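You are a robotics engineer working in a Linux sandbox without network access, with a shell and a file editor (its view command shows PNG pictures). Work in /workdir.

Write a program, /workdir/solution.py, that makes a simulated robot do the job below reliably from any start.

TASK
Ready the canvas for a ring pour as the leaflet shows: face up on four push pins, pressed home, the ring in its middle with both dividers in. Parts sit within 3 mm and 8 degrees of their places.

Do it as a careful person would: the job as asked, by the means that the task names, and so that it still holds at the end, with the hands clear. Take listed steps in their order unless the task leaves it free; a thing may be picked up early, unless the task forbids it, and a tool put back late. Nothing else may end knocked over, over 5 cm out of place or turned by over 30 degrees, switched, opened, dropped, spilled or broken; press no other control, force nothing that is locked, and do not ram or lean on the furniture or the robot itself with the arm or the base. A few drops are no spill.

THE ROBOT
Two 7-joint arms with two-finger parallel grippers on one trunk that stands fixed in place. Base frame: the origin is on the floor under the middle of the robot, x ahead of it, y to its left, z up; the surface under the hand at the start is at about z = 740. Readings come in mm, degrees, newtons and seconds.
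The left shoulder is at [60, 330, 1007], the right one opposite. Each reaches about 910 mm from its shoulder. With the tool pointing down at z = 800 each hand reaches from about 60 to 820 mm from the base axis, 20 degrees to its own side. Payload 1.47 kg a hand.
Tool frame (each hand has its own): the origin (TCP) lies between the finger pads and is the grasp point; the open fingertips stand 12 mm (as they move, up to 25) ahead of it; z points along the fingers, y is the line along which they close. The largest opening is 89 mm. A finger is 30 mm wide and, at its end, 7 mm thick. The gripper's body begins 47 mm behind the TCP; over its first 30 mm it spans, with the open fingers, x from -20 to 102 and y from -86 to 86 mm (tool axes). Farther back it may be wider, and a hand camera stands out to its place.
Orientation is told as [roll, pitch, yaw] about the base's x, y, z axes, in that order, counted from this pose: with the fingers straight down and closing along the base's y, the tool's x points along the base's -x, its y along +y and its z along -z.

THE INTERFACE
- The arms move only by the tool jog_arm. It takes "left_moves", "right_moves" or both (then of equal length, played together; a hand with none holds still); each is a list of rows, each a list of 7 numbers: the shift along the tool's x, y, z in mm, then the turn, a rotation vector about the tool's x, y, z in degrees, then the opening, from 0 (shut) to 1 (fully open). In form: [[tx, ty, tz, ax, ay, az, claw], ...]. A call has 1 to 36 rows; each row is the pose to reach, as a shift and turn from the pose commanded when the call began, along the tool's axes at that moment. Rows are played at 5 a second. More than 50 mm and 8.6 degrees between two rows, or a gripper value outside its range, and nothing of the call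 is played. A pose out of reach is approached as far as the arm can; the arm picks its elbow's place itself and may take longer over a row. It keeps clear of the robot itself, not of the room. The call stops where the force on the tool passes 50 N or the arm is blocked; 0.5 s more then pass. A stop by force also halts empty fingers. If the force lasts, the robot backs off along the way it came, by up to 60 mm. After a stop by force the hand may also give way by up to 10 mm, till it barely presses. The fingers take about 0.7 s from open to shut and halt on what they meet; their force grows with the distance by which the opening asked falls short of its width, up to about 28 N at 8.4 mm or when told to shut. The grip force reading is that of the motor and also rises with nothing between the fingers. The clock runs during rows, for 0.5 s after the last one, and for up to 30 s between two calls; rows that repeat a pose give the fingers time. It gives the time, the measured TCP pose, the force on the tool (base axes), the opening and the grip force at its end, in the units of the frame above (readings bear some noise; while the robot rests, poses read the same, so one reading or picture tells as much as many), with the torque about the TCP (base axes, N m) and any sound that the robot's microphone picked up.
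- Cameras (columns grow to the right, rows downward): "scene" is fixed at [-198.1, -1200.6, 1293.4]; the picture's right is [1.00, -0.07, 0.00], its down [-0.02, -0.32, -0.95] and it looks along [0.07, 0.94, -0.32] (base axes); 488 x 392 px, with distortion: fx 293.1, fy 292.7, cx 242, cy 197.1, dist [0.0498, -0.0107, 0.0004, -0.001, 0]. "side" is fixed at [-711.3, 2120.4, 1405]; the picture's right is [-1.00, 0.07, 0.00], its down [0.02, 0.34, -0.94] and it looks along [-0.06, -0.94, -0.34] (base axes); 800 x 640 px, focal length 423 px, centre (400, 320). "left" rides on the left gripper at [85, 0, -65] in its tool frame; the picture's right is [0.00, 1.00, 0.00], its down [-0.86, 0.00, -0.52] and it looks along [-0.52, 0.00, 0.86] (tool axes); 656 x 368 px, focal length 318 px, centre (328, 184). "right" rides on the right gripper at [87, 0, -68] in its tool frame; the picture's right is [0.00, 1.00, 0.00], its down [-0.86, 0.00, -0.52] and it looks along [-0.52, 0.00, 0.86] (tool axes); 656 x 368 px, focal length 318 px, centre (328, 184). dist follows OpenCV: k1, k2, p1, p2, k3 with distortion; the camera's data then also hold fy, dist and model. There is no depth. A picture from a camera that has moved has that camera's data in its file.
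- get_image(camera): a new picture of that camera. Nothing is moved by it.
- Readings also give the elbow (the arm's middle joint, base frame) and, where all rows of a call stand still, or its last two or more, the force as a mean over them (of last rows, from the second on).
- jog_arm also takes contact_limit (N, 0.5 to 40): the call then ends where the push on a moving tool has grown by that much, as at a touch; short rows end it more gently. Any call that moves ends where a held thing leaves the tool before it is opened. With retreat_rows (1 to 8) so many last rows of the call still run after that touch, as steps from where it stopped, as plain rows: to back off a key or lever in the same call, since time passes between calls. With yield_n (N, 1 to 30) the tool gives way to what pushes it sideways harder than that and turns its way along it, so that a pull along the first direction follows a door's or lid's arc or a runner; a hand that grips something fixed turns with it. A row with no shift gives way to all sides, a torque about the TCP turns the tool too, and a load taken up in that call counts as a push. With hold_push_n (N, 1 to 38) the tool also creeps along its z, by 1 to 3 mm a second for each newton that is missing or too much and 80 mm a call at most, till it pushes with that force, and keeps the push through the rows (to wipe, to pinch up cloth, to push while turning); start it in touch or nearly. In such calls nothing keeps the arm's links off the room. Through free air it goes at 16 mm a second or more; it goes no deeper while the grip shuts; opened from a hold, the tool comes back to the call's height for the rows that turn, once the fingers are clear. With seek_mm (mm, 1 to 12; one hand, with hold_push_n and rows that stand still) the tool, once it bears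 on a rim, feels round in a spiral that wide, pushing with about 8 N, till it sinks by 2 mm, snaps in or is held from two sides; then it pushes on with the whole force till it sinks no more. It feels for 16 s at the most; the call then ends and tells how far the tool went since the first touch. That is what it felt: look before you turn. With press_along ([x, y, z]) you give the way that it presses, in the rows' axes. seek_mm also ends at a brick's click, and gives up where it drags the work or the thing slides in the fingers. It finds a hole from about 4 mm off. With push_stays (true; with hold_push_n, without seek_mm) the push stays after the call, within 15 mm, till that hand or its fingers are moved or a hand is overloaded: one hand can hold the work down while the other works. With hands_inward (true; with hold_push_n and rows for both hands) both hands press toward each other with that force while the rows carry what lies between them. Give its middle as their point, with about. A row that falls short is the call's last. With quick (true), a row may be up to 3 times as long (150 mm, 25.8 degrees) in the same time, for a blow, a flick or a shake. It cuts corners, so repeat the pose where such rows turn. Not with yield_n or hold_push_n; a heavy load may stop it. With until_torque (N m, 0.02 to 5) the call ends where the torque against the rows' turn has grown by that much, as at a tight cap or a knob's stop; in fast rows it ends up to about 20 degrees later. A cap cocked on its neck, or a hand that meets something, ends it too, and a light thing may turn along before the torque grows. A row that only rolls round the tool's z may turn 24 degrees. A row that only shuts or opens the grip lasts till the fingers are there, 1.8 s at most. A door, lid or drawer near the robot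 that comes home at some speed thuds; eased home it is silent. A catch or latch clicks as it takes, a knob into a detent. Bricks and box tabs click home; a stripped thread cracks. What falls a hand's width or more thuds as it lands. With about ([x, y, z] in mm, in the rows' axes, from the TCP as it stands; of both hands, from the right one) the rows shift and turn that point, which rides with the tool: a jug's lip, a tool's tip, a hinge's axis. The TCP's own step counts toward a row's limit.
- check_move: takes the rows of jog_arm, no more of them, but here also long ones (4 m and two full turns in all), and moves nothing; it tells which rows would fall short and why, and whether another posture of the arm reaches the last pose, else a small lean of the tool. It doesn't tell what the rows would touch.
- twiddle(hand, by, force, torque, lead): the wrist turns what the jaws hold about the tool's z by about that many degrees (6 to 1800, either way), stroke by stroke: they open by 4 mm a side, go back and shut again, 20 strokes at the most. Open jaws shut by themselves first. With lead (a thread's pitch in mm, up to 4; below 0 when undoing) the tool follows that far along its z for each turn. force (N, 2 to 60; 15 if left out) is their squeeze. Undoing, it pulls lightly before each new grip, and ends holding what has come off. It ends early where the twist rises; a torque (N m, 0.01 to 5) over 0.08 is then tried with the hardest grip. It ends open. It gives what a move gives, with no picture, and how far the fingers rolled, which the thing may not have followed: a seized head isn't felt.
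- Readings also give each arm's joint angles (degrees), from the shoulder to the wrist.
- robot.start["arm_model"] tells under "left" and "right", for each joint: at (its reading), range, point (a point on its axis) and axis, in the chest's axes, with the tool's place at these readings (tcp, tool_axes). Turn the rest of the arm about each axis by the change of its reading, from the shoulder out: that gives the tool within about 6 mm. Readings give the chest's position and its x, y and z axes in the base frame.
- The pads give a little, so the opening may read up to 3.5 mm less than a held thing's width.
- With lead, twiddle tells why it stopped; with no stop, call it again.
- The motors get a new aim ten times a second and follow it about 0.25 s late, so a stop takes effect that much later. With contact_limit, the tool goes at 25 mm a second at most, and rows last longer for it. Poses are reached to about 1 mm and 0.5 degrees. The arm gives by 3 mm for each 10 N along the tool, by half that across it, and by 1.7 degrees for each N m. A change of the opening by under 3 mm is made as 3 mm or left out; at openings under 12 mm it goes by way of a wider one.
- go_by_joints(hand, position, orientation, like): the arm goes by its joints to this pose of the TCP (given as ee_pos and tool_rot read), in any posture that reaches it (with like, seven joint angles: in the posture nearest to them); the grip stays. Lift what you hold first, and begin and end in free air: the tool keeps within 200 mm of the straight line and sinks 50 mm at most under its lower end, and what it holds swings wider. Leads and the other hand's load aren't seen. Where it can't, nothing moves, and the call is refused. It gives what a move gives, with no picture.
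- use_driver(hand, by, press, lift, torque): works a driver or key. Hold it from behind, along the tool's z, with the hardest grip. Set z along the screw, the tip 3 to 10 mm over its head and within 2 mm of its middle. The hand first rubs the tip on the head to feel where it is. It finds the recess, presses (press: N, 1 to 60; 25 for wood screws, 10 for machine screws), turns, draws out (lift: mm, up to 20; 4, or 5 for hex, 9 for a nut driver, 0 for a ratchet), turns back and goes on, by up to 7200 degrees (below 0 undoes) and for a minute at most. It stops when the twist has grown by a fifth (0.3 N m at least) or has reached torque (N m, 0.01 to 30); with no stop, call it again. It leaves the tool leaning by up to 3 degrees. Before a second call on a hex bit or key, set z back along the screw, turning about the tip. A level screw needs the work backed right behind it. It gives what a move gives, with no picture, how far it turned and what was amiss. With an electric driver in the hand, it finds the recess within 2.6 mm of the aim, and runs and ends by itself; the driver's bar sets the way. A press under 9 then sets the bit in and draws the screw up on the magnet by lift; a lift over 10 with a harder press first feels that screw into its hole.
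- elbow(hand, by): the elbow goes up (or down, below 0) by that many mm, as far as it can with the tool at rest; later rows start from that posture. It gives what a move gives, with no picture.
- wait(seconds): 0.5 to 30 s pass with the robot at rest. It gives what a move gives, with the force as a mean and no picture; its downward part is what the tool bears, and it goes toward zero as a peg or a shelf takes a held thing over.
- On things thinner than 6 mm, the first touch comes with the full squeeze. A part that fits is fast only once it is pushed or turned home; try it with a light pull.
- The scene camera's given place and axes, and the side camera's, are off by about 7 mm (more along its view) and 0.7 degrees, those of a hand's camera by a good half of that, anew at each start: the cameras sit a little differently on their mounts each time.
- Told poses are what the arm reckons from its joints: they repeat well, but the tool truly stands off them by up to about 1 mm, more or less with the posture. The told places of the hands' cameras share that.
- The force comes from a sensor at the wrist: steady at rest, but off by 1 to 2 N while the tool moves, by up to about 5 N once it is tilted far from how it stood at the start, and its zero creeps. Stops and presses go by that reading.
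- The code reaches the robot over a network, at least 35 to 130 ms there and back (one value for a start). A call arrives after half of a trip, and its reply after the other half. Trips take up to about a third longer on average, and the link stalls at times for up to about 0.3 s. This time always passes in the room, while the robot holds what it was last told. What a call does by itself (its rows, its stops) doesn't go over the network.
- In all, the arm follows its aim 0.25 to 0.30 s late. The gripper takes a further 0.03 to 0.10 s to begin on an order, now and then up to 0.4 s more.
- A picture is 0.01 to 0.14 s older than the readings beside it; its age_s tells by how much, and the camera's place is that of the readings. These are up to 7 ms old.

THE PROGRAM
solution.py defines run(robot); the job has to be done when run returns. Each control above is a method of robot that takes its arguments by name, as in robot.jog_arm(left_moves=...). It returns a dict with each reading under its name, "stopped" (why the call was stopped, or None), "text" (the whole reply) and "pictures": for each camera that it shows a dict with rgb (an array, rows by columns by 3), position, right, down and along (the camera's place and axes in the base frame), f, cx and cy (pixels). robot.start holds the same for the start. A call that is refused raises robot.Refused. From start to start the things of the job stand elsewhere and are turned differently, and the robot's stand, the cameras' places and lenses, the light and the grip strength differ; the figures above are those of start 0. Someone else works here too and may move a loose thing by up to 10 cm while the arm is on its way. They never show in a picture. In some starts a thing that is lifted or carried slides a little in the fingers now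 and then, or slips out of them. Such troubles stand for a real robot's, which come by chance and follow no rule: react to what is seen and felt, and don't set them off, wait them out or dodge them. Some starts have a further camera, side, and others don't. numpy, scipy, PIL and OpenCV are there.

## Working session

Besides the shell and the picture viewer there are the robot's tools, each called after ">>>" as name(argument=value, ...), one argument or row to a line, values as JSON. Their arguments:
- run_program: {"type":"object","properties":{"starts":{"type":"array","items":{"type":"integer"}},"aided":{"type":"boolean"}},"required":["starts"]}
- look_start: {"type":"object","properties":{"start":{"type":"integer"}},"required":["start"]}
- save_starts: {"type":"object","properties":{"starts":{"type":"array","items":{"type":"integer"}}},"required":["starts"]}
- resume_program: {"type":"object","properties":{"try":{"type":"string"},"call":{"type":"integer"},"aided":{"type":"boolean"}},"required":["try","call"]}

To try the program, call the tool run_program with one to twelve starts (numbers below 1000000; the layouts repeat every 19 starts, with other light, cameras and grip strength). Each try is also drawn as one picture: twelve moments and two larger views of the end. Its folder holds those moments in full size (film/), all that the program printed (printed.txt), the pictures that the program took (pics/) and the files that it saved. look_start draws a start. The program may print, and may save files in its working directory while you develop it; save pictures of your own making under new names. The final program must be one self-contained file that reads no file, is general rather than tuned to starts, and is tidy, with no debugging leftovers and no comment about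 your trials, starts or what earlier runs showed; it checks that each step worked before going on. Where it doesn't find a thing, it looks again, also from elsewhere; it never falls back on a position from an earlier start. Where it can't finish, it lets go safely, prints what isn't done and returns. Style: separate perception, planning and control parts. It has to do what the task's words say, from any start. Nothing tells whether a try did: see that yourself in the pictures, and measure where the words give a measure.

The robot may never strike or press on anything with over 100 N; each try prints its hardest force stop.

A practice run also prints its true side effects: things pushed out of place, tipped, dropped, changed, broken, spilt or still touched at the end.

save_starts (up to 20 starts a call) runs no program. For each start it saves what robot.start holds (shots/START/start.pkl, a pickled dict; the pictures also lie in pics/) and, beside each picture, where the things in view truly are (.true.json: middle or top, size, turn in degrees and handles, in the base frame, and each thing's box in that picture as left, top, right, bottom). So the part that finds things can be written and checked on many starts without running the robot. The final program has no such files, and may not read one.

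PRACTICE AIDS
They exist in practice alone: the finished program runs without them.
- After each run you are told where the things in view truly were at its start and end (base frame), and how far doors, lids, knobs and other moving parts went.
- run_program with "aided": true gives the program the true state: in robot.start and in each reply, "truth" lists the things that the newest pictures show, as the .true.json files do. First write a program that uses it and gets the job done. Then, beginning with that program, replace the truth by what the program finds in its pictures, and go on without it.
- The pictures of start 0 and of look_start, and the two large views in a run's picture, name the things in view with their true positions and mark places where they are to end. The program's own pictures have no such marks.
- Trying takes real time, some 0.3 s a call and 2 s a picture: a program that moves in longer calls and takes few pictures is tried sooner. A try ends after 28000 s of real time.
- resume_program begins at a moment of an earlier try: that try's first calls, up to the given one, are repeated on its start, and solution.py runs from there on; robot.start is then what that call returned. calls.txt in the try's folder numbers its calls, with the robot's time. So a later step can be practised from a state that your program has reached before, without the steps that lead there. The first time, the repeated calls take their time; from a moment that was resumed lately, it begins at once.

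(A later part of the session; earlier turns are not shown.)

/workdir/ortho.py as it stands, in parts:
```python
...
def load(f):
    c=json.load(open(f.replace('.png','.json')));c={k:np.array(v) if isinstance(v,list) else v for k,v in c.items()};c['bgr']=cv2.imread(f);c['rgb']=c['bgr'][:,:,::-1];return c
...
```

```bash
cd /workdir && python sm.py 023; cat t.sh tr.sh mk.sh mkc.sh; cat src/z_trace.py; ls
```

```text
023_start39 1443s ring 1.0 -4 z 778 810 818 818 tilt 180 0 yaw 176 86 
    502 *Pin | 553 *Pin | 681 *Body [471,86,755] y-89 t0 | 812 *Ring [-126,-232,769] y-13 t0 | 920 *pink [43,-207,763] y0 t90 | 1020 *pink [0,1,818] y-89 t0 | 1142 right hand didn't reach its aim | 1334 *teal [45,-253,776] y0 t1
023_start40 2002s ring 2.2 -1 z 777 809 818 787 tilt 180 0 yaw 179 48 
    137 left hand held has slipped out | 191 *Pin | 223 a pin has been moved | 415 *Pin | 477 pin has slid in fingers | 897 *Body [448,3,777] y-114 t180 | 1125 *teal [-48,-120,747] y64 t90 | 1242 fingers missed teal divider's edges | 1300 fingers missed teal divider's edges | 1395 left hand held has slipped out | 1458 *teal [46,-95,787] y67 t90 | 1520 left hand held has slipped out | 1586 left hand held has slipped out | 1703 fingers missed teal divider's edges | 1765 fingers missed teal divider's edges | 1867 left hand held has slipped out | 1924 fingers missed teal divider's edges | 1985 fingers missed teal divider's edges | NOT DONE putting the teal divider in the fingers missed the teal divider's edges
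023_start41 1307s ring 1.0 -1 z 777 809 817 817 tilt 180 0 yaw 89 179 
    201 *Pin | 280 *Pin | 793 *Body [426,-44,840] y-144 t125 | 882 *Ring [-28,-84,809] y32 t0 | 1009 *pink [19,-67,816] y32 t0 | 1071 *pink [-40,69,787] y-156 t90
023_start42 1470s ring 1.0 -2 z 777 809 818 818 tilt 180 0 yaw 178 88 
    161 pin has slid in fingers | 260 *Pin | 310 a pin has been moved | 361 *Pin | 813 *Body [458,91,755] y-91 t0 | 946 *Ring [-120,-209,769] y-172 t0 | 999 *Ring [-120,-208,769] y-173 t0 | 1125 *pink [1,2,816] y-70 t3 | 1207 *pink [2,2,816] y-69 t0 | 1359 *teal [47,-253,776] y-1 t0
023_start43 1267s ring 2.0 3 z 777 809 818 756 tilt 180 0 yaw 3 134 
    142 pin has slid in fingers | 535 left hand held has slipped out | 796 *pink [46,-180,776] y0 t0 | 854 right hand held has slipped out | 976 *teal [119,-180,747] y-97 t90 | 1027 fingers missed teal divider's edges | 1092 *teal [105,-147,747] y-171 t90 | 1150 right hand held has slipped out | 1200 there is no room to lay a divider down | 1207 there is no room to lay a divider down | 1214 there is no room to lay a divider down | 1221 there is no room to lay a divider down | 1228 there is no room to lay a divider down | 1235 there is no room to lay a divider down | 1242 there is no room to lay a divider down | 1249 there is no room to lay a divider down | NOT DONE putting the teal divider in there is no room to lay a divider down
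023_start44 1034s ring 369.0 12 z 32 769 776 776 tilt 180 0 yaw 12 12 
    233 *Pin | 282 *Pin | 535 left hand held has slipped out | 678 *Body [504,-21,762] y-88 t4 | 742 right hand held has slipped out | 796 *Body [505,-19,762] y-88 t4 | 918 left hand didn't reach its aim | 933 left hand held has slipped out | 963 canvas wasn't found | 982 canvas wasn't found | 1001 canvas wasn't found | 1020 canvas wasn't found | NOT DONE turning the canvas face up the canvas wasn't found
023_start45 1282s ring 1.0 1 z 777 809 818 818 tilt 180 0 yaw 1 91 
    489 *Pin | 530 *Pin | 764 *Ring [-7,-9,809] y180 t0 | 870 *pink [-47,72,788] y-149 t90 | 937 *pink [8,71,788] y-152 t90 | 1120 *teal [48,-249,776] y0 t0 | 1173 *teal [49,-247,776] y0 t3
023_start46 1578s ring 1.0 -1 z 777 809 747 776 tilt 180 0 yaw 48 17 
    86 canvas couldn't be measured | 232 *Pin | 436 *Pin | 794 *Body [351,-54,845] y163 t109 | 932 *pink [169,-120,745] y-146 t86 | 1016 left hand didn't reach its aim | 1070 left hand didn't reach its aim | 1124 left hand didn't reach its aim | 1180 left hand didn't reach its aim | 1234 left hand didn't reach its aim | 1289 left hand didn't reach its aim | 1343 left hand didn't reach its aim | 1398 left hand didn't reach its aim | 1452 left hand didn't reach its aim | 1507 left hand didn't reach its aim | 1562 left hand didn't reach its aim | NOT DONE putting the pink divider in the left hand didn't reach its aim
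023_start47 1669s ring 1.4 -1 z 777 809 818 818 tilt 180 0 yaw 179 89 
    272 *Pin | 464 *Pin | 762 *Body [480,-26,836] y-133 t132 | 850 *Ring [-12,-326,769] y-51 t0 | 900 *Ring [-27,-217,769] y-53 t0 | 1019 *pink [-77,120,747] y-29 t90 | 1091 *pink [-77,109,747] y-36 t90 | 1152 fingers missed pink divider's edges | 1465 teal divider wasn't seen in its grooves | 1543 *teal [1,-1,818] y-43 t0
023_start48 1083s ring 1.0 1 z 777 809 818 818 tilt 180 0 yaw 91 1 
    169 *Pin | 330 *Pin | 778 *Body [415,-119,777] y-151 t180
023_start49 1649s ring 161.2 4 z 777 774 787 776 tilt 180 90 yaw 82 84 
    122 a pin has been moved | 372 pin has slid in fingers | 758 right hand held has slipped out | 826 *pink [-2,0,818] y-2 t0 | 1004 there is no room to grip pink divider | 1205 there is no room to grip pink divider | 1308 left hand didn't reach its aim | 1355 left hand didn't reach its aim | 1402 left hand didn't reach its aim | 1448 left hand didn't reach its aim | 1495 left hand didn't reach its aim | 1541 left hand didn't reach its aim | 1588 left hand didn't reach its aim | 1635 left hand didn't reach its aim | NOT DONE putting the pink divider in the left hand didn't reach its aim
023_start50 2250s ring 68.6 0 z 777 809 818 787 tilt 180 0 yaw 0 93 
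    136 *Pin | 229 *Pin | 704 left hand held has slipped out | 772 *Ring [-60,-224,769] y-119 t0 | 883 right hand held has slipped out | 950 *pink [-24,-131,747] y99 t90 | 1073 *pink [-48,37,787] y130 t90 | 1292 *teal [146,-108,747] y172 t90 | 1365 left hand held has slipped out | 1427 fingers missed teal divider's edges | 1488 fingers missed teal divider's edges | 1583 fingers missed teal divider's edges | 1645 fingers missed teal divider's edges | 1807 canvas is no longer where it was seen | 1986 there is no room to grip teal divider | 2054 *teal [41,-39,787] y-2 t90 | 2110 left hand held has slipped out | 2172 left hand held has slipped out | 2233 fingers missed teal divider's edges | NOT DONE putting the teal divider in the fingers missed the teal divider's edges
#!/bin/bash
./tr.sh $1 $2 $3 ${4:-230} | sed 's/ T \[[^]]*\]//; s/ q \[[^]]*\]//; s/lag  //; s/contact_limit/cl/; s/stopped in row/row/' | grep -v "  stray\|TRUTH push\|TRUTH leaflet\|TRUTH c.* work"
#!/bin/bash
# tr.sh run from to : trace between times ; without times only the log lines
f=$(ls -d runs/$1* | head -1)/trace.txt
if [ -z "$2" ]; then grep -v "^  \[" $f | cut -c1-220; else
awk -v a=$2 -v b=$3 '/^  \[/{t=substr($1,2)+0} t>=a&&t<=b' $f | grep -v "'rest'" | sed "s/the commanded pose now lies.*//; s/the force on the tool changed by as much as was asked/TOUCH/" | cut -c1-${4:-330}; fi
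#!/bin/bash
cat src/a_head.py src/a_const.py src/b_geom.py src/c_vision.py src/d_parts.py src/e_kin.py src/f_plan.py src/g_arm.py src/z_trace.py "$@" > solution.py
python -c "import ast;ast.parse(open('solution.py').read())"
#!/bin/bash
# mkc.sh "rates dict" budget seed
sed "s/#CHAOS/chaos(cell,$1,$2,${3:-0})/" x1.py > xc.py; ./mk.sh src/h_job.py xc.py
import pickle, sys, types
np.set_printoptions(suppress=True, linewidth=200, precision=2)
_T = open('trace.txt', 'w')
def log(*a):
    print(*a, file=_T, flush=True)
def trace(arm, rows, options):
    r = arm.reply
    extra = [l for l in r['text'].split('\n') if not l.startswith(('left', 'right', 'chest', 'time_s'))]
    log(f"  [{r['time_s']:.1f}] {arm.name[0]} n{len(rows)} {options or ''} at", r[arm.name + '_ee_pos'], r[arm.name + '_tool_rot'], 'F', r[arm.name + '_ft_force'], 'T', r[arm.name + '_wrist_torque'],
          'w', r[arm.name + '_grip_width'], r[arm.name + '_grasp_force'], 'q', [int(v) for v in r[arm.name + '_joint angles']], 'lag', arm.position-arm.aim[0] if not rows else '', ' | '.join(extra))
def truth(robot, name, cam='scene'):
    if 'truth' not in robot.start: return
    r = robot.get_image(camera=cam)
    for t in r.get('truth', []):
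        if name in t['name'] and 'mailer' not in t['name']: log('   TRUTH', t['name'], t['centre'], t['yaw'], t['tilt'], t['foot_top_z'])
def _mod():
    m = types.ModuleType(Cell.__module__); m.__dict__.update(Cell.__init__.__globals__); sys.modules[Cell.__module__] = m
def checkpoint(cell, name):
    _mod(); keep = [(a.robot, a.reply) for a in cell.arms]
    cell.left.rest(); t = cell.left.reply['time_s']
    for a in cell.arms: a.robot = a.reply = None
    pickle.dump(cell, open(f'ck_{name}.pkl', 'wb'))
    for a, (r, p) in zip(cell.arms, keep): a.robot, a.reply = r, p
    log('CHECKPOINT', name, t)
def restore(robot, path):
    _mod(); cell = pickle.load(open(path, 'rb'))
    for a in cell.arms: a.robot, a.reply = robot, robot.start
    cell.left.other, cell.right.other = cell.right, cell.left
    cell.scene.__dict__.setdefault('checked', True)
    for a in cell.arms:
        if np.linalg.norm(a.aim[0]-a.position)>5: a.aim=a.pose; a.opening=a.width
    pickle.dump([(a.offset,a.mount.error,a.mount.gains) for a in cell.arms]+[cell.scene.canvas.centre,cell.scene.canvas.yaw],open('cal.pkl','wb'))
    return cell

class Chaos:
    def __init__(self, robot, cell, rates, budget, seed=0):
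        self.r, self.cell, self.rates, self.budget = robot, cell, rates, dict.fromkeys(rates, budget)
        self.rng = np.random.default_rng([seed, int(abs(robot.start['left_ee_pos'][0]) * 10), int(abs(robot.start['right_ee_pos'][1]) * 10)])
    def __getattr__(self, k): return getattr(self.r, k)
    def jog_arm(self, **kw):
        arm = self.cell.left if 'left_moves' in kw else self.cell.right
        key = arm.name + '_moves'; rows = kw[key]
        kind = getattr(arm.load, 'name', type(arm.load).__name__)
        if self.budget.get(kind, 0) > 0 and arm.other.load is None and len(kw) == 1 and np.abs(rows[-1][:6]).max() > 0.5 and len(rows) > 2:
            hits = np.flatnonzero(self.rng.random(len(rows)) < self.rates[kind])
            if len(hits):
                self.budget[kind] -= 1
                claw = min(1.0, (arm.width + 8) / 89)
                rows = [list(r) for r in (rows + [rows[-1]] * 3)[:hits[0] + 3]][:36]
                for r in rows[hits[0]:]: r[6] = claw
                reply = dict(self.r.jog_arm(**{key: rows}))
                reply['stopped'] = f"({arm.name} hand): the held thing left the tool"
                arm.opening = claw * 89
                log('CHAOS', kind, arm.name, reply[arm.name + '_ee_pos'], reply[arm.name + '_tool_rot'])
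                return reply
        return self.r.jog_arm(**kw)
def chaos(cell, rates, budget, seed=0):
    c = Chaos(cell.left.robot, cell, rates, budget, seed)
    for a in cell.arms: a.robot = c

def missed(step, trouble):
    import traceback
    if not isinstance(trouble, Miss): log('BUG', traceback.format_exc()); print('BUG', repr(trouble))
    log("MISS", trouble)
    if 'truth' in step.left.robot.start: step.left.rest(1.0); truth(step.left.robot, '')
ck.sh
crop.py
e1.py
e10.py
e11.py
e12.py
e2.py
e3.py
e4.py
e5.py
e6.py
e7.py
e8.py
e9.py
ed.py
kin.py
lib0.py
mk.sh
mkc.sh
mkf.py
mkr.sh
mont.py
mp.py
ms.sh
off.py
ortho.py
pics
runs
shots
sm.py
solution.py
src
src_bak1
src_bak2
start0
t.sh
t1.py
t10.py
t11.py
t12.py
t13.py
t14.py
t15.py
t16.py
t16b.py
t17.py
t18.py
t19.py
t2.py
t20.py
t3.py
t4.py
t5.py
t6.py
t7.py
t8.py
t9.py
tab.py
tr.sh
v
x0.py
x1.py
x2.py
x3.py
xc.py
xr.py
```

```bash
cd /workdir && ./t.sh 023_start40 1180 1400 200 | grep -v "TRUTH [^t]" | head -90
```

```text
  [1180.4] l n4  at [414.5, -83.7, 767.8] [-0.1, 0.1, 64.2] F [-0.3, -0.8, 2.8] w 60.0 16.5 
  [1181.8] l n4  at [414.4, -82.9, 775.9] [-0.2, 0.1, 64.2] F [0.2, 0.1, -0.9] w 60.0 16.3 
carry 1 840.05 85.1533260488527
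  [1185.0] l n9  at [415.3, -83.8, 860.6] [-0.1, 0.1, 64.2] F [0.1, 0.0, -1.1] w 60.0 15.9 
  [1187.1] l n7  at [494.3, -41.3, 860.2] [0.9, -0.4, 65.9] F [0.2, 0.1, -1.0] w 60.0 16.4 
  [1188.5] l n4  at [491.0, -41.4, 820.7] [0.0, 0.0, 65.8] F [0.1, -0.1, -1.0] w 60.0 16.3 
  [1189.3] l n1  at [493.5, -41.2, 817.0] [0.0, 0.0, 65.8] F [0.2, -0.3, -1.1] w 60.0 16.3 
  [1191.4] l n7 {'cl': 3.0} at [492.2, -41.0, 808.5] [0.0, 0.0, 65.8] F [0.2, -0.1, -0.6] w 60.0 16.2 row 7 (left hand
  [1193.3] l n4  at [492.2, -41.0, 808.5] [0.0, 0.0, 65.8] F [0.2, -0.3, -1.0] w 71.5 0.0 
  [1195.3] l n7  at [493.4, -42.6, 930.8] [0.0, 0.0, 65.8] F [0.4, -0.2, -1.1] w 71.5 0.0 
  [1196.1] l n1  at [493.6, -42.3, 949.6] [0.0, 0.0, 65.8] F [0.0, -0.3, -1.0] w 71.5 0.0 
  [1201.4] l n23  at [381.4, 466.1, 1067.3] [-0.4, 9.3, 179.9] F [0.5, -0.7, -0.9] w 71.5 0.0 
  [1204.9] r n14  at [512.3, -38.1, 912.6] [-0.4, 4.8, -179.8] F [0.3, -0.4, 0.4] w 88.8 0.1 
  [1210.5] r n19  at [495.0, -55.4, 912.6] [0.1, 4.7, 90.2] F [0.2, -0.4, 0.3] w 88.8 0.2 
  [1217.7] r n27  at [494.6, -27.3, 912.9] [-1.8, 3.1, -121.6] F [0.2, -0.8, 0.3] w 88.8 0.1 
  [1220.4] r n10  at [494.5, -21.8, 912.6] [0.1, 5.2, -90.0] F [0.3, -0.6, 0.2] w 88.8 0.0 
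slot 2.9729466 0.0
stray 60.0 [494.   -37.73 787.27] [0. 0. 1.] [ 0.91 -0.41  0.  ] 0.8622756337909618
  [1223.2] r n2  at [494.5, -21.5, 951.0] [0.1, 5.2, -90.1] F [0.3, -0.6, 0.4] w 88.8 0.1 
  [1227.7] r n19  at [380.5, -392.2, 1059.6] [-0.4, 10.2, 179.9] F [0.4, -0.5, 0.3] w 88.8 0.1 
  [1232.1] l n19  at [502.6, -42.1, 949.9] [-0.6, -0.7, 156.1] F [0.4, -0.3, -0.9] w 59.5 0.0 
  [1233.5] l n4  at [501.2, -41.3, 842.5] [-0.3, -1.1, 156.1] F [0.3, -0.5, -0.6] w 59.5 0.0 
  [1234.4] l n1  at [501.0, -41.9, 833.7] [0.0, 0.3, 155.6] F [0.2, -0.7, -0.7] w 59.5 0.0 
  [1235.2] l n1  at [500.6, -40.2, 824.0] [0.0, 0.2, 155.6] F [0.2, -0.7, -0.8] w 59.5 0.2 
  [1236.6] l n4 {'cl': 4.0} at [500.9, -41.0, 812.7] [0.0, 0.2, 155.7] F [0.5, -0.4, -0.5] w 59.5 0.0 
  [1238.5] l n8 {'cl': 2.0} at [500.9, -40.9, 808.5] [0.0, 0.2, 155.7] F [0.7, -0.3, -0.4] w 59.5 0.2 row 6 (left hand)
  [1240.1] l n4  at [501.1, -42.1, 812.0] [-0.3, 0.2, 155.5] F [-0.1, -1.0, 1.4] w 47.3 0.1 row 2 (left hand): the held thing left
  [1241.5] l n4  at [501.4, -41.8, 812.3] [-0.3, 0.2, 155.5] F [0.1, -1.0, 1.8] w 47.3 0.1 
MISS the fingers missed the teal divider's edges
   TRUTH teal divider [497.0, -33.0, 787.0] 65.0 90 [786.0, 789.0]
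  [1246.6] l n6  at [501.4, -41.8, 812.4] [-0.3, 0.2, 155.5] F [-0.1, -0.9, 1.9] w 47.3 0.2 
  [1248.0] l n4  at [501.4, -41.8, 812.4] [-0.3, 0.2, 155.5] F [-0.1, -1.0, 1.9] w 47.3 0.1 
  [1249.4] l n4  at [502.0, -41.1, 857.3] [-0.2, 0.3, 155.5] F [0.2, -0.4, -0.8] w 47.3 0.0 
  [1251.3] r n6  at [380.6, -393.3, 1058.6] [-0.9, 10.6, 179.8] F [0.1, -0.2, 0.3] w 88.8 0.1 
  [1252.7] r n4  at [380.5, -393.2, 1058.5] [-0.9, 10.6, 179.8] F [0.1, -0.3, 0.4] w 88.8 0.1 
  [1254.3] l n5  at [500.8, -40.8, 949.9] [-0.2, 0.2, 155.5] F [0.2, -0.1, -1.2] w 47.3 0.0 
  [1258.8] l n19  at [380.6, 469.6, 1059.2] [0.1, 9.8, 180.0] F [0.3, -0.7, -0.9] w 47.3 0.1 
  [1261.0] r n0 {'unwind': array([ 33., -22.,   9., 131., -22.,  50.,  53.])} at [436.7, -70.0, 1075.7] [0.2, 30.8, -179.6] F [0.4, -0.4, 0.3] w 88.8 0.1 q [32, -21, 8, 130, -21,
  [1261.9] r n1  at [436.7, -71.6, 1075.5] [0.1, 31.3, 179.8] F [0.0, -0.6, 0.3] w 88.8 0.0 
  [1265.0] r n6  at [513.9, -35.6, 925.7] [-0.1, 5.2, 179.6] F [0.3, -0.4, 0.6] w 88.8 0.1 
  [1270.6] r n19  at [496.0, -52.4, 925.7] [-0.2, 5.0, 89.7] F [0.3, -0.5, 0.3] w 88.8 0.0 
  [1277.8] r n27  at [496.4, -23.6, 925.9] [-1.7, 2.9, -121.7] F [0.3, -0.4, 0.5] w 88.8 0.0 
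  [1280.4] r n10  at [495.7, -18.0, 925.5] [0.2, 5.1, -90.2] F [0.2, -1.0, 0.6] w 88.8 0.1 
slot 2.9774458 0.0
stray 60.0 [496.63 -33.59 787.08] [0. 0. 1.] [ 0.91 -0.41  0.  ] 0.8629107409400807
  [1283.1] r n2  at [495.8, -18.2, 951.1] [0.3, 5.1, -90.2] F [0.5, -0.5, 0.6] w 88.8 0.0 
  [1287.6] r n19  at [378.5, -391.6, 1059.2] [0.0, 10.3, 179.8] F [0.4, -0.3, 0.3] w 88.8 0.1 
  [1292.0] l n19  at [504.0, -36.3, 949.2] [-0.1, 0.2, 155.8] F [0.2, -0.3, -0.8] w 60.0 0.1 
  [1293.4] l n4  at [503.6, -36.4, 842.1] [0.2, -0.1, 155.8] F [0.0, -0.5, -0.5] w 60.0 0.0 
  [1294.3] l n1  at [503.8, -37.4, 832.6] [0.2, 0.0, 155.8] F [0.2, -0.3, -0.6] w 60.0 0.0 
  [1295.1] l n1  at [503.0, -36.5, 825.1] [-0.5, 0.1, 155.8] F [0.3, -0.4, -0.7] w 60.0 0.1 
  [1296.7] l n5 {'cl': 4.0} at [503.7, -36.6, 811.7] [-0.4, 0.1, 155.8] F [0.2, -0.2, -0.6] w 60.0 0.0 
  [1298.5] l n8 {'cl': 2.0} at [503.8, -36.6, 808.6] [-0.4, 0.1, 155.8] F [0.2, -0.2, -0.1] w 60.0 0.1 row 6 (left hand)
  [1300.4] l n4  at [504.6, -38.1, 811.4] [-0.2, 0.3, 155.7] F [0.7, -0.5, 3.7] w 48.5 0.8 
MISS the fingers missed the teal divider's edges
   TRUTH teal divider [500.0, -30.0, 787.0] 66.0 90 [786.0, 789.0]
  [1305.5] l n6  at [504.1, -39.0, 812.0] [-0.1, 0.1, 155.7] F [-0.6, -0.5, 2.0] w 48.0 0.4 
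  [1307.1] l n4  at [504.0, -39.0, 811.1] [-0.1, 0.1, 155.7] F [0.2, -0.2, -0.6] w 60.0 0.1 
  [1308.5] l n4  at [504.8, -38.7, 856.6] [-0.1, 0.2, 155.7] F [0.3, -0.2, -0.9] w 60.0 0.2 
  [1310.4] r n6  at [376.2, -391.8, 1058.6] [0.0, 10.3, 179.8] F [0.3, -0.4, 0.5] w 88.8 0.0 
  [1311.8] r n4  at [376.3, -391.7, 1058.6] [0.0, 10.3, 179.8] F [0.3, -0.6, 0.3] w 88.8 0.0 
  [1313.5] l n5  at [504.6, -38.0, 950.1] [-0.1, 0.2, 155.7] F [0.4, -0.2, -0.8] w 60.0 0.0 
  [1317.9] l n19  at [379.5, 468.5, 1059.2] [0.3, 9.9, -179.9] F [0.4, -0.6, -0.5] w 60.0 0.0 
  [1320.0] r n0 {'unwind': array([ 33., -22.,   9., 131., -22.,  50.,  53.])} at [436.5, -70.5, 1074.9] [0.0, 30.9, -179.8] F [0.4, -0.7, 0.1] w 88.8 0.0 q [32, -22, 8, 130, -21, 4
  [1320.8] r n1  at [436.6, -71.5, 1075.8] [-0.1, 30.9, 179.6] F [0.5, -0.7, 0.4] w 88.8 0.1 
  [1324.1] r n7  at [516.9, -32.3, 926.3] [0.3, 5.0, 179.9] F [0.4, -0.8, 0.4] w 88.8 0.0 
  [1329.7] r n19  at [498.9, -48.9, 925.6] [-0.1, 5.0, 89.6] F [0.2, -0.5, 0.3] w 88.8 0.1 
  [1336.9] r n27  at [498.6, -20.8, 926.5] [-1.5, 3.1, -121.7] F [0.3, -0.8, 0.9] w 88.8 0.0 
  [1339.6] r n10  at [499.6, -15.1, 926.4] [0.1, 5.1, -90.4] F [0.3, -0.8, 0.6] w 88.8 0.0 
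slot 2.9610085 0.0
stray 60.0 [500.19 -30.67 787.13] [0. 0. 1.] [ 0.92 -0.39  0.  ] 0.8864634703298402
  [1342.2] r n2  at [498.8, -15.1, 951.5] [0.1, 5.1, -90.4] F [0.4, -0.6, 0.5] w 88.8 0.0 
  [1345.4] r n13  at [505.9, -40.8, 952.0] [-0.1, 0.0, -153.7] F [0.4, -0.6, 0.6] w 0.0 21.7 
  [1346.9] r n4  at [505.8, -39.9, 848.0] [-0.1, -0.1, -153.6] F [0.8, -0.9, 0.7] w 0.0 22.2 
  [1350.3] r n19 {'cl': 2.0} at [506.1, -40.0, 812.9] [-0.1, 0.0, -153.7] F [0.3, -0.7, 1.2] w 0.0 21.0 row 14 (right han
  [1353.0] r n10 {'hold_push_n': 5.0} at [519.5, -66.4, 812.5] [-0.2, 0.1, -153.7] F [-0.6, 0.4, 4.9] w 0.0 20.9 
  [1354.4] r n4  at [518.9, -66.8, 855.6] [-0.1, 0.0, -153.6] F [0.3, -0.8, 0.5] w 0.0 21.4 
  [1356.0] r n5  at [518.5, -65.9, 949.1] [-0.1, 0.0, -153.7] F [0.3, -0.8, 0.1] w 0.0 21.6 
  [1357.9] r n6  at [530.1, -57.7, 909.9] [0.3, 5.2, 179.9] F [0.0, -1.0, 0.6] w 88.8 0.1 
  [1363.5] r n19  at [513.4, -74.3, 910.3] [0.0, 5.2, 89.8] F [0.6, -0.8, 0.8] w 88.8 0.1 
  [1370.7] r n27  at [513.5, -46.2, 909.7] [-1.6, 2.7, -121.7] F [0.3, -0.7, 0.4] w 88.8 0.1 
  [1373.4] r n10  at [513.5, -40.5, 909.4] [0.0, 4.8, -90.2] F [0.2, -0.7, 0.7] w 88.8 0.0 
slot 2.710471 0.0
stray 60.0 [512.88 -55.88 786.9 ] [0. 0. 1.] [ 0.91 -0.4   0.  ] 0.8578502823247534
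  [1376.1] r n2  at [512.7, -40.5, 949.2] [0.1, 4.9, -90.3] F [0.3, -0.9, 0.4] w 88.8 0.0 
  [1380.5] r n19  at [378.4, -389.9, 1059.9] [0.4, 10.1, -180.0] F [0.4, -0.8, 0.1] w 88.8 0.1 
  [1385.2] l n20  at [519.5, -60.0, 951.4] [0.1, -0.1, 156.2] F [0.5, -0.3, -0.5] w 60.0 0.0 
  [1386.6] l n4  at [518.5, -60.8, 844.0] [0.1, -0.1, 156.2] F [0.4, -0.2, -0.4] w 60.0 0.1 
  [1387.4] l n1  at [520.1, -59.2, 832.1] [0.1, -0.1, 156.2] F [0.1, -0.6, -0.6] w 60.0 0.0 
  [1388.3] l n1  at [519.7, -59.2, 824.2] [0.1, -0.2, 156.2] F [0.2, -0.4, -0.9] w 60.0 0.1 
```

```bash
cd /workdir && for r in 023_start40 023_start41 023_start43 023_start45 023_start47 023_start50; do echo == $r; grep -A2 "n8 {'contact_limit': 2.0}" runs/$r/trace.txt | grep -v "^--" | sed 's/ T \[[^]]*\]//; s/ q \[[^]]*\]//; s/lag  //; s/contact_limit/cl/; s/stopped in row/row/; s/the force on the tool changed by as much as was asked/TOUCH/' | cut -c1-260 | head -24; done
```

```text
== 023_start40
  [1178.8] l n8 {'cl': 2.0} at [414.2, -83.4, 766.0] [0.0, 0.0, 64.2] F [-0.1, 0.3, -0.4] w 68.9 0.2 row 8 (left hand): TOUCH; the commanded pose now lies on the row's line, as far along as the tool got
  [1180.4] l n4  at [414.5, -83.7, 767.8] [-0.1, 0.1, 64.2] F [-0.3, -0.8, 2.8] w 60.0 16.5 
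  [1181.8] l n4  at [414.4, -82.9, 775.9] [-0.2, 0.1, 64.2] F [0.2, 0.1, -0.9] w 60.0 16.3 
  [1238.5] l n8 {'cl': 2.0} at [500.9, -40.9, 808.5] [0.0, 0.2, 155.7] F [0.7, -0.3, -0.4] w 59.5 0.2 row 6 (left hand): TOUCH; the commanded pose now lies on the row's line, as far along as the tool got
  [1240.1] l n4  at [501.1, -42.1, 812.0] [-0.3, 0.2, 155.5] F [-0.1, -1.0, 1.4] w 47.3 0.1 row 2 (left hand): the held thing left the tool; the commanded pose is now the measured one
  [1241.5] l n4  at [501.4, -41.8, 812.3] [-0.3, 0.2, 155.5] F [0.1, -1.0, 1.8] w 47.3 0.1 
  [1298.5] l n8 {'cl': 2.0} at [503.8, -36.6, 808.6] [-0.4, 0.1, 155.8] F [0.2, -0.2, -0.1] w 60.0 0.1 row 6 (left hand): TOUCH; the commanded pose now lies on the row's line, as far along as the tool got
  [1300.4] l n4  at [504.6, -38.1, 811.4] [-0.2, 0.3, 155.7] F [0.7, -0.5, 3.7] w 48.5 0.8 
MISS the fingers missed the teal divider's edges
  [1391.8] l n8 {'cl': 2.0} at [519.8, -59.7, 807.8] [0.0, -0.1, 156.2] F [0.5, 0.0, -0.2] w 60.0 0.5 row 8 (left hand): TOUCH; the commanded pose now lies on the row's line, as far along as the tool got
  [1393.7] l n4  at [520.5, -59.7, 809.8] [-0.1, 0.1, 156.3] F [0.6, 0.3, 2.4] w 50.9 17.0 
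  [1395.2] l n4  at [519.6, -59.8, 818.4] [0.0, 0.1, 156.3] F [0.3, -0.3, -0.9] w 47.3 0.0 row 4 (left hand): the held thing left the tool; the commanded pose is now the measured one
  [1453.2] l n8 {'cl': 2.0} at [519.0, -60.4, 807.9] [-0.1, -0.1, 156.9] F [0.4, -0.2, 0.1] w 60.0 0.1 row 8 (left hand): TOUCH; the commanded pose now lies on the row's line, as far along as the tool got
  [1455.0] l n4  at [519.3, -60.6, 809.6] [0.0, 0.1, 156.9] F [-0.2, -0.6, 2.4] w 50.9 16.6 
  [1456.4] l n4  at [518.9, -59.9, 817.9] [0.0, 0.1, 156.9] F [0.2, -0.3, -1.0] w 50.9 16.5 
  [1515.5] l n8 {'cl': 2.0} at [518.9, -59.2, 807.9] [-0.1, -0.1, 157.5] F [0.1, -0.2, -0.2] w 58.8 0.1 row 8 (left hand): TOUCH; the commanded pose now lies on the row's line, as far along as the tool got
  [1517.3] l n4  at [518.9, -58.8, 809.9] [-0.1, 0.0, 157.5] F [0.0, -1.2, 2.0] w 51.1 16.7 
  [1518.8] l n4  at [518.6, -59.3, 817.9] [-0.1, 0.0, 157.5] F [0.2, -0.1, -1.0] w 51.1 16.9 
  [1577.8] l n8 {'cl': 2.0} at [518.7, -57.3, 807.8] [-0.1, 0.0, 158.1] F [0.4, -0.5, -0.5] w 60.0 0.2 row 7 (left hand): TOUCH; the commanded pose now lies on the row's line, as far along as the tool got
  [1579.4] l n4  at [518.6, -57.4, 809.8] [0.0, 0.1, 158.1] F [0.7, -1.2, 2.2] w 50.9 17.3 
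  [1580.8] l n4  at [518.4, -56.7, 817.2] [0.1, -0.1, 158.1] F [0.2, -0.7, -1.3] w 50.9 17.4 
  [1645.5] l n8 {'cl': 2.0} at [521.6, 11.1, 805.8] [0.0, 0.0, 142.3] F [0.0, -0.5, -0.5] w 68.9 0.3 row 8 (left hand): TOUCH; the commanded pose now lies on the row's line, as far along as the tool got
  [1647.1] l n4  at [522.7, 10.7, 808.4] [0.0, 0.0, 142.2] F [-0.9, -0.3, 3.6] w 60.0 16.5 
  [1648.6] l n4  at [521.5, 11.6, 815.6] [-0.3, -0.2, 142.3] F [0.1, -0.8, -1.1] w 60.0 16.1 
== 023_start41
  [1125.8] l n8 {'cl': 2.0} at [415.2, 49.3, 806.6] [0.3, 0.0, -66.6] F [-1.2, 1.0, 0.0] w 60.0 0.3 row 8 (left hand): TOUCH; the commanded pose now lies on the row's line, as far along as the tool got
  [1127.6] l n4  at [415.7, 48.9, 808.3] [0.3, 0.1, -66.7] F [-0.6, 1.6, 3.6] w 51.1 16.3 
  [1129.0] l n4  at [414.3, 49.5, 816.7] [0.3, 0.3, -66.7] F [-1.2, 1.0, 0.0] w 51.1 16.8 
== 023_start43
  [1023.7] r n8 {'cl': 2.0} at [578.3, -246.2, 767.5] [0.2, -0.1, -6.0] F [0.6, 0.7, -0.8] w 59.5 0.0 row 7 (right hand): TOUCH; the commanded pose now lies on the row's line, as far along as the tool got
  [1025.4] r n4  at [579.6, -245.4, 771.3] [-0.2, -0.1, -5.9] F [0.6, 1.2, 0.9] w 47.2 0.0 row 2 (right hand): the held thing left the tool; the commanded pose is now the measured one
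  [1026.8] r n4  at [579.7, -245.7, 771.5] [-0.2, -0.1, -5.9] F [1.0, 0.9, 1.4] w 47.2 0.0 
  [1080.5] r n8 {'cl': 2.0} at [578.1, -251.2, 767.3] [0.0, 0.1, -5.6] F [0.6, 0.8, -0.8] w 60.0 0.2 row 7 (right hand): TOUCH; the commanded pose now lies on the row's line, as far along as the tool got
  [1082.3] r n4  at [578.5, -251.5, 769.2] [0.1, -0.1, -5.6] F [0.9, 0.5, 2.1] w 50.9 16.9 
  [1083.7] r n4  at [577.7, -251.4, 776.7] [0.0, -0.1, -5.6] F [0.5, 0.8, -1.1] w 50.9 17.5 
  [1139.6] r n8 {'cl': 2.0} at [570.9, -206.7, 767.2] [0.0, -0.1, -80.7] F [0.7, 0.7, -0.8] w 59.5 0.0 row 7 (right hand): TOUCH; the commanded pose now lies on the row's line, as far along as the tool got
  [1141.4] r n4  at [571.0, -206.2, 768.9] [0.1, -0.1, -80.7] F [-0.8, 0.3, 2.6] w 51.2 17.7 
  [1142.8] r n4  at [570.7, -205.9, 776.9] [0.1, 0.0, -80.7] F [0.5, 0.7, -1.4] w 51.2 17.4 
  [1197.3] r n8 {'cl': 2.0} at [542.4, -220.9, 778.5] [-0.7, -19.2, -134.7] F [0.8, 0.4, -0.9] w 68.8 0.0 
  [1199.1] r n4  at [542.4, -220.9, 778.7] [-0.7, -19.2, -134.7] F [0.9, 0.5, -0.9] w 60.0 18.3 
  [1200.5] r n4  at [542.5, -220.7, 787.9] [-0.7, -19.2, -134.8] F [0.4, 0.3, -1.2] w 60.0 18.3 
== 023_start45
  [926.1] l n8 {'cl': 2.0} at [411.4, 70.3, 807.4] [0.1, -0.1, -58.8] F [-0.4, -0.6, 0.5] w 59.6 0.0 row 7 (left hand): TOUCH; the commanded pose now lies on the row's line, as far along as the tool got
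  [928.0] l n4  at [411.5, 69.3, 809.4] [0.1, -0.1, -59.0] F [-1.9, -0.7, 5.5] w 51.2 18.2 
  [929.4] l n4  at [411.2, 69.9, 817.4] [0.1, -0.1, -58.9] F [0.0, -0.6, 0.2] w 51.2 18.3 
  [990.7] l n8 {'cl': 2.0} at [467.4, 69.5, 807.7] [-0.1, -0.1, -61.3] F [-0.2, -0.8, 0.7] w 60.0 0.0 row 7 (left hand): TOUCH; the commanded pose now lies on the row's line, as far along as the tool got
  [992.5] l n4  at [467.7, 69.3, 809.4] [0.0, -0.2, -61.3] F [0.0, -0.6, 3.8] w 51.2 17.6 
  [994.0] l n4  at [467.0, 69.4, 818.0] [0.0, -0.2, -61.3] F [-0.3, -0.6, -0.1] w 51.2 18.0 
== 023_start47
  [1082.5] l n8 {'cl': 2.0} at [433.6, 120.0, 765.0] [0.3, -0.1, 150.7] F [0.4, 0.6, 0.1] w 68.9 0.2 row 8 (left hand): TOUCH; the commanded pose now lies on the row's line, as far along as the tool got
  [1084.3] l n4  at [434.3, 119.7, 767.2] [0.1, -0.1, 150.8] F [1.0, 0.9, 4.4] w 60.0 18.4 
  [1085.8] l n4  at [433.2, 120.0, 775.1] [-0.1, -0.4, 150.7] F [0.5, 0.4, -0.2] w 60.0 17.8 
  [1150.7] l n8 {'cl': 2.0} at [418.8, 119.3, 765.0] [0.1, -0.3, 143.6] F [0.3, 0.4, 0.0] w 68.9 0.1 row 8 (left hand): TOUCH; the commanded pose now lies on the row's line, as far along as the tool got
  [1152.5] l n4  at [420.3, 117.7, 769.9] [-0.6, 0.3, 143.6] F [-0.2, -0.2, 8.0] w 54.5 6.2 
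MISS the fingers missed the pink divider's edges
  [1214.4] l n8 {'cl': 2.0} at [423.9, 121.6, 765.2] [0.1, 0.4, 143.4] F [0.7, 0.6, 0.3] w 68.9 0.0 row 8 (left hand): TOUCH; the commanded pose now lies on the row's line, as far along as the tool got
  [1216.3] l n4  at [424.7, 121.1, 767.2] [0.1, 0.5, 143.4] F [1.1, 1.1, 4.3] w 60.0 17.5 
  [1217.8] l n4  at [423.6, 121.2, 774.5] [0.1, 0.4, 143.4] F [0.6, 0.8, -0.4] w 60.0 16.7 
  [1270.4] l n8 {'cl': 2.0} at [499.0, 77.3, 807.0] [-0.4, 0.0, 48.2] F [0.3, 0.8, 0.5] w 60.0 0.2 row 7 (left hand): TOUCH; the commanded pose now lies on the row's line, as far along as the tool got
  [1272.1] l n4  at [499.6, 76.9, 808.8] [-0.4, 0.0, 48.1] F [1.5, 0.1, 2.6] w 50.9 17.4 
  [1273.5] l n4  at [498.9, 77.5, 816.6] [-0.3, 0.1, 48.1] F [0.5, 0.9, -0.1] w 50.9 17.9 
== 023_start50
  [1004.3] l n8 {'cl': 2.0} at [383.9, -171.8, 765.9] [0.0, 0.0, 98.3] F [-0.1, -0.1, 0.7] w 69.3 0.6 row 8 (left hand): TOUCH; the commanded pose now lies on the row's line, as far along as the tool got
  [1006.1] l n4  at [384.1, -171.8, 768.1] [-0.1, 0.2, 98.4] F [0.3, -0.3, 3.2] w 59.8 19.9 
  [1007.6] l n4  at [383.7, -171.4, 775.9] [-0.1, 0.1, 98.4] F [-0.4, -0.1, 0.0] w 59.8 20.3 
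  [1064.0] l n8 {'cl': 2.0} at [356.9, -95.0, 807.7] [0.0, 0.0, 178.2] F [-0.5, 0.0, 0.4] w 59.5 0.0 row 8 (left hand): TOUCH; the commanded pose now lies on the row's line, as far along as the tool got
  [1065.9] l n4  at [357.0, -95.1, 809.6] [0.0, 0.1, 178.3] F [0.3, 1.3, 4.5] w 50.8 17.7 
  [1067.3] l n4  at [356.4, -94.7, 817.7] [0.0, 0.1, 178.3] F [-0.2, 0.1, 0.0] w 50.8 17.6 
  [1129.8] l n8 {'cl': 2.0} at [362.3, -2.3, 805.9] [0.2, -0.1, 129.7] F [0.0, 0.1, 0.5] w 68.9 0.2 row 7 (left hand): TOUCH; the commanded pose now lies on the row's line, as far along as the tool got
  [1131.7] l n4  at [363.0, -2.6, 808.0] [0.0, 0.1, 129.8] F [0.3, 1.2, 4.2] w 59.8 19.2 
  [1133.1] l n4  at [362.2, -2.6, 816.0] [0.0, 0.1, 129.8] F [-0.3, 0.2, -0.1] w 59.8 19.0 
  [1181.0] l n8 {'cl': 2.0} at [359.6, 19.8, 808.0] [-0.1, 0.1, 177.3] F [0.1, 0.4, 0.3] w 59.5 0.0 row 7 (left hand): TOUCH; the commanded pose now lies on the row's line, as far along as the tool got
  [1182.9] l n4  at [359.9, 18.8, 809.9] [-0.1, 0.1, 177.7] F [0.2, 0.0, 3.3] w 50.8 18.0 
  [1184.3] l n4  at [359.7, 20.1, 817.8] [-0.2, -0.2, 177.7] F [-0.2, 0.2, 0.0] w 50.8 18.3 
  [1350.5] l n8 {'cl': 2.0} at [552.5, -147.1, 766.3] [0.1, 0.1, -8.3] F [-0.3, 0.2, 0.5] w 68.9 0.3 row 8 (left hand): TOUCH; the commanded pose now lies on the row's line, as far along as the tool got
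  [1352.3] l n4  at [552.6, -147.8, 768.5] [0.0, -0.1, -8.3] F [0.1, 0.7, 3.2] w 60.5 19.0 
  [1353.8] l n4  at [552.3, -147.2, 776.3] [0.0, -0.1, -8.3] F [-0.2, 0.3, 0.1] w 60.5 18.2 
  [1423.2] l n8 {'cl': 2.0} at [470.3, -109.4, 808.2] [0.1, -0.1, -103.5] F [-0.1, 0.1, 0.4] w 59.5 0.3 row 8 (left hand): TOUCH; the commanded pose now lies on the row's line, as far along as the tool got
  [1425.5] l n4  at [470.7, -109.9, 811.8] [0.1, -0.1, -103.4] F [0.7, 0.1, 2.0] w 47.2 0.0 row 4 (left hand): the held thing left the tool; the commanded pose is now the measured one
  [1427.0] l n4  at [470.3, -109.9, 812.0] [0.1, -0.1, -103.4] F [0.7, 0.0, 2.6] w 47.2 0.0 
  [1485.2] l n8 {'cl': 2.0} at [466.5, -109.6, 807.7] [0.0, 0.3, -104.2] F [0.1, 0.4, 0.8] w 60.5 0.5 row 8 (left hand): TOUCH; the commanded pose now lies on the row's line, as far along as the tool got
  [1486.8] l n4  at [467.0, -110.2, 812.4] [0.4, 0.0, -104.2] F [-0.2, 0.2, 1.3] w 47.2 0.4 row 1 (left hand): the held thing left the tool; the commanded pose is now the measured one
  [1488.3] l n4  at [466.9, -110.2, 812.3] [0.3, 0.0, -104.2] F [0.0, 0.1, 1.3] w 47.2 0.0 
  [1581.0] l n8 {'cl': 2.0} at [486.6, -121.2, 807.6] [0.1, 0.1, -103.7] F [-0.3, 0.2, 0.9] w 59.8 0.5 row 8 (left hand): TOUCH; the commanded pose now lies on the row's line, as far along as the tool got
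  [1582.8] l n4  at [487.5, -122.1, 811.4] [0.4, -0.2, -103.7] F [0.0, -0.5, 4.9] w 46.9 0.9 
MISS the fingers missed the teal divider's edges
```

```bash
cd /workdir && python - <<'E'
import json,glob
f=sorted(glob.glob('shots/0/**/*right*.true.json',recursive=True))[0]
for t in json.load(open(f)) if isinstance(json.load(open(f)),list) else json.load(open(f))['things']:
    if 'divider' in t['name']: print(t)
E
./t.sh 023_start40 1515 1530 200 | head; ./t.sh 023_start40 1577 1590 200 | head -12; ./t.sh 023_start50 1350 1367 200 | head -12;  ./t.sh 023_start50 2095 2112 200 | head -12; ./t.sh 023_start50 2160 2174 200 | head -12
```

```text
{'name': 'pink divider', 'centre': [463.0, -200.0, 776.0], 'size': [51.0, 2.0, 60.0], 'yaw': 0.0, 'tilt': 0, 'foot_top_z': [746.0, 806.0], 'box': [232, 119, 248, 170]}
{'name': 'teal divider', 'centre': [463.0, -270.0, 776.0], 'size': [51.0, 2.0, 60.0], 'yaw': 0.0, 'tilt': 0, 'foot_top_z': [746.0, 806.0], 'box': [174, 119, 198, 170]}
  [1515.5] l n8 {'cl': 2.0} at [518.9, -59.2, 807.9] [-0.1, -0.1, 157.5] F [0.1, -0.2, -0.2] w 58.8 0.1 row 8 (left hand
  [1517.3] l n4  at [518.9, -58.8, 809.9] [-0.1, 0.0, 157.5] F [0.0, -1.2, 2.0] w 51.1 16.7 
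  [1518.8] l n4  at [518.6, -59.3, 817.9] [-0.1, 0.0, 157.5] F [0.2, -0.1, -1.0] w 51.1 16.9 
carry 1 855.65 60.86958858707305
  [1520.3] l n7  at [519.0, -59.3, 870.4] [0.0, 0.2, 157.5] F [0.3, -0.8, -0.2] w 47.3 0.0 row 6 (left hand): the held thing left th
MISS what the left hand held has slipped out
   TRUTH primed canvas [466.0, 43.0, 777.0] -113.0 180 [768.0, 786.0]
   TRUTH pouring ring [467.0, 41.0, 809.0] 65.0 0 [786.0, 832.0]
   TRUTH pink divider [467.0, 42.0, 818.0] -115.0 0 [788.0, 848.0]
   TRUTH teal divider [512.0, -53.0, 787.0] 68.0 90 [786.0, 788.0]
  [1577.8] l n8 {'cl': 2.0} at [518.7, -57.3, 807.8] [-0.1, 0.0, 158.1] F [0.4, -0.5, -0.5] w 60.0 0.2 row 7 (left hand)
  [1579.4] l n4  at [518.6, -57.4, 809.8] [0.0, 0.1, 158.1] F [0.7, -1.2, 2.2] w 50.9 17.3 
  [1580.8] l n4  at [518.4, -56.7, 817.2] [0.1, -0.1, 158.1] F [0.2, -0.7, -1.3] w 50.9 17.4 
carry 1 855.65 61.367663172102425
  [1582.9] l n7  at [518.3, -57.4, 879.2] [0.1, 0.0, 158.1] F [0.1, -0.5, -0.9] w 50.9 17.3 
  [1585.9] l n23  at [500.1, 26.1, 878.1] [0.2, -0.1, -138.1] F [-0.1, -0.3, -0.6] w 47.3 0.1 row 13 (left hand): the held thing lef
MISS what the left hand held has slipped out
   TRUTH primed canvas [465.0, 44.0, 777.0] -113.0 180 [768.0, 786.0]
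   TRUTH pouring ring [467.0, 42.0, 809.0] 66.0 0 [786.0, 832.0]
   TRUTH pink divider [467.0, 43.0, 818.0] -114.0 0 [788.0, 848.0]
   TRUTH teal divider [521.0, 13.0, 787.0] -38.0 90 [786.0, 789.0]
  [1350.5] l n8 {'cl': 2.0} at [552.5, -147.1, 766.3] [0.1, 0.1, -8.3] F [-0.3, 0.2, 0.5] w 68.9 0.3 row 8 (left han
  [1352.3] l n4  at [552.6, -147.8, 768.5] [0.0, -0.1, -8.3] F [0.1, 0.7, 3.2] w 60.5 19.0 
  [1353.8] l n4  at [552.3, -147.2, 776.3] [0.0, -0.1, -8.3] F [-0.2, 0.3, 0.1] w 60.5 18.2 
carry 1 840.05 84.56975082607448
  [1356.9] l n9  at [551.8, -147.9, 861.6] [0.3, 0.4, -8.3] F [-0.5, 0.2, 0.2] w 60.5 18.2 
  [1363.0] l n27  at [481.0, -110.3, 861.1] [-0.3, -0.2, 140.8] F [0.1, 0.2, 0.3] w 60.5 17.8 
  [1365.3] l n11  at [466.0, -101.9, 860.3] [0.0, 0.0, 173.5] F [-0.2, 0.0, 0.1] w 55.6 0.0 heard: thud | row 10 (left hand): the
MISS what the left hand held has slipped out
   TRUTH primed canvas [407.0, -40.0, 777.0] -92.0 180 [768.0, 786.0]
   TRUTH pouring ring [408.0, -41.0, 809.0] -92.0 0 [786.0, 832.0]
   TRUTH pink divider [409.0, -42.0, 818.0] 88.0 0 [788.0, 848.0]
   TRUTH teal divider [468.0, -111.0, 787.0] -13.0 90 [786.0, 788.0]
  [2098.3] l n19  at [462.1, -108.4, 948.3] [-0.1, -0.3, 87.9] F [0.1, -0.3, 0.5] w 59.5 0.0 
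  [2099.7] l n4  at [461.5, -107.3, 841.0] [-0.1, -0.2, 88.0] F [-0.2, -0.3, 0.6] w 59.5 0.1 
  [2100.6] l n1  at [461.4, -109.6, 833.2] [-0.1, -0.2, 87.9] F [-0.2, -0.1, 0.6] w 59.5 0.0 
  [2101.4] l n1  at [462.2, -109.9, 825.9] [0.4, 0.3, 87.9] F [-0.3, -0.3, 0.5] w 59.5 0.0 
  [2103.1] l n5 {'cl': 4.0} at [460.7, -108.9, 813.3] [0.4, 0.3, 87.9] F [-0.3, -0.4, 0.4] w 59.5 0.1 
  [2105.0] l n8 {'cl': 2.0} at [460.9, -108.7, 808.5] [0.4, 0.3, 87.9] F [-0.1, -0.4, 0.9] w 59.5 0.1 row 7 (left hand): 
  [2106.8] l n4  at [461.6, -108.9, 810.1] [0.1, 0.3, 88.0] F [-0.2, 0.5, 3.6] w 51.1 18.1 
  [2108.2] l n4  at [461.0, -109.2, 818.9] [0.2, 0.4, 88.0] F [-0.3, -0.2, 0.3] w 50.8 18.2 
carry 1 855.65 59.89705515195351
  [2109.8] l n7  at [461.1, -109.6, 869.2] [0.1, 0.0, 88.0] F [-0.2, -0.1, 0.5] w 46.9 0.1 row 6 (left hand): the held thing left th
MISS what the left hand held has slipped out
   TRUTH primed canvas [419.0, -46.0, 777.0] -94.0 180 [768.0, 786.0]
  [2160.5] l n19  at [461.6, -100.5, 951.3] [0.2, 0.2, 88.8] F [-0.1, -0.3, 0.5] w 59.5 0.1 
  [2161.9] l n4  at [461.2, -100.9, 843.3] [0.0, 0.0, 88.8] F [-0.6, 0.0, 0.8] w 59.5 0.0 
  [2162.8] l n1  at [461.7, -100.3, 833.8] [-0.1, 0.0, 88.8] F [-0.3, -0.3, 0.6] w 59.5 0.0 
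  [2163.6] l n1  at [461.7, -101.7, 825.6] [-0.1, 0.0, 88.8] F [-0.3, 0.0, 0.5] w 59.5 0.0 
  [2165.3] l n5 {'cl': 4.0} at [461.5, -100.8, 812.8] [-0.1, 0.0, 88.8] F [0.1, -0.3, 0.6] w 59.5 0.0 
  [2167.2] l n8 {'cl': 2.0} at [461.8, -101.1, 808.2] [-0.1, 0.0, 88.8] F [-0.2, -0.1, 0.7] w 59.5 0.2 row 7 (left hand)
  [2169.1] l n4  at [462.1, -101.5, 810.1] [-0.1, 0.2, 89.0] F [-0.6, -0.6, 3.9] w 51.1 18.4 
  [2170.5] l n4  at [462.1, -100.9, 818.3] [0.2, 0.1, 89.0] F [-0.1, 0.0, 0.6] w 51.1 18.8 
carry 1 855.65 60.78224415377417
  [2172.1] l n7  at [461.7, -100.5, 872.9] [0.0, 0.2, 89.0] F [-0.3, -0.3, 0.6] w 46.9 0.0 row 6 (left hand): the held thing left t
MISS what the left hand held has slipped out
   TRUTH primed canvas [420.0, -47.0, 777.0] -94.0 180 [768.0, 786.0]
```

```bash
cd /workdir && ls runs/023_start40 runs/023_start40/pics | head -20; ls runs/023_start40/pics | tail -5; grep -n "12[0-4][0-9]\.[0-9]" runs/023_start40/calls.txt | head -60 | cut -c1-150
```

```text
runs/023_start40:
cal.pkl
calls.txt
ck_1.pkl
ck_2.pkl
ck_3.pkl
ck_4.pkl
ck_5.pkl
ck_6.pkl
ck_7.pkl
ck_8.pkl
film
film.png
pics
printed.txt
solution.py
trace.txt

runs/023_start40/pics:
000_left.json
980_right.png
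983_right.json
983_right.png
987_right.json
987_right.png
731:731 1201.4 s jog_arm
732:732 1204.9 s jog_arm
733:733 1206.0 s wait
734:734 1206.0 s get_image
735:735 1210.5 s jog_arm
736:736 1211.6 s wait
737:737 1211.7 s get_image
738:738 1217.7 s jog_arm
739:739 1220.4 s jog_arm
740:740 1221.5 s wait
741:741 1221.5 s get_image
742:742 1223.2 s jog_arm
743:743 1227.7 s jog_arm
744:744 1232.1 s jog_arm
745:745 1233.5 s jog_arm
746:746 1234.4 s jog_arm
747:747 1235.2 s jog_arm
748:748 1236.6 s jog_arm
749:749 1238.5 s jog_arm
750:750 1240.1 s jog_arm
751:751 1241.5 s jog_arm
752:752 1243.1 s wait
753:753 1243.2 s get_image
754:754 1244.8 s wait
755:755 1246.6 s jog_arm
756:756 1248.0 s jog_arm
757:757 1249.4 s jog_arm
```

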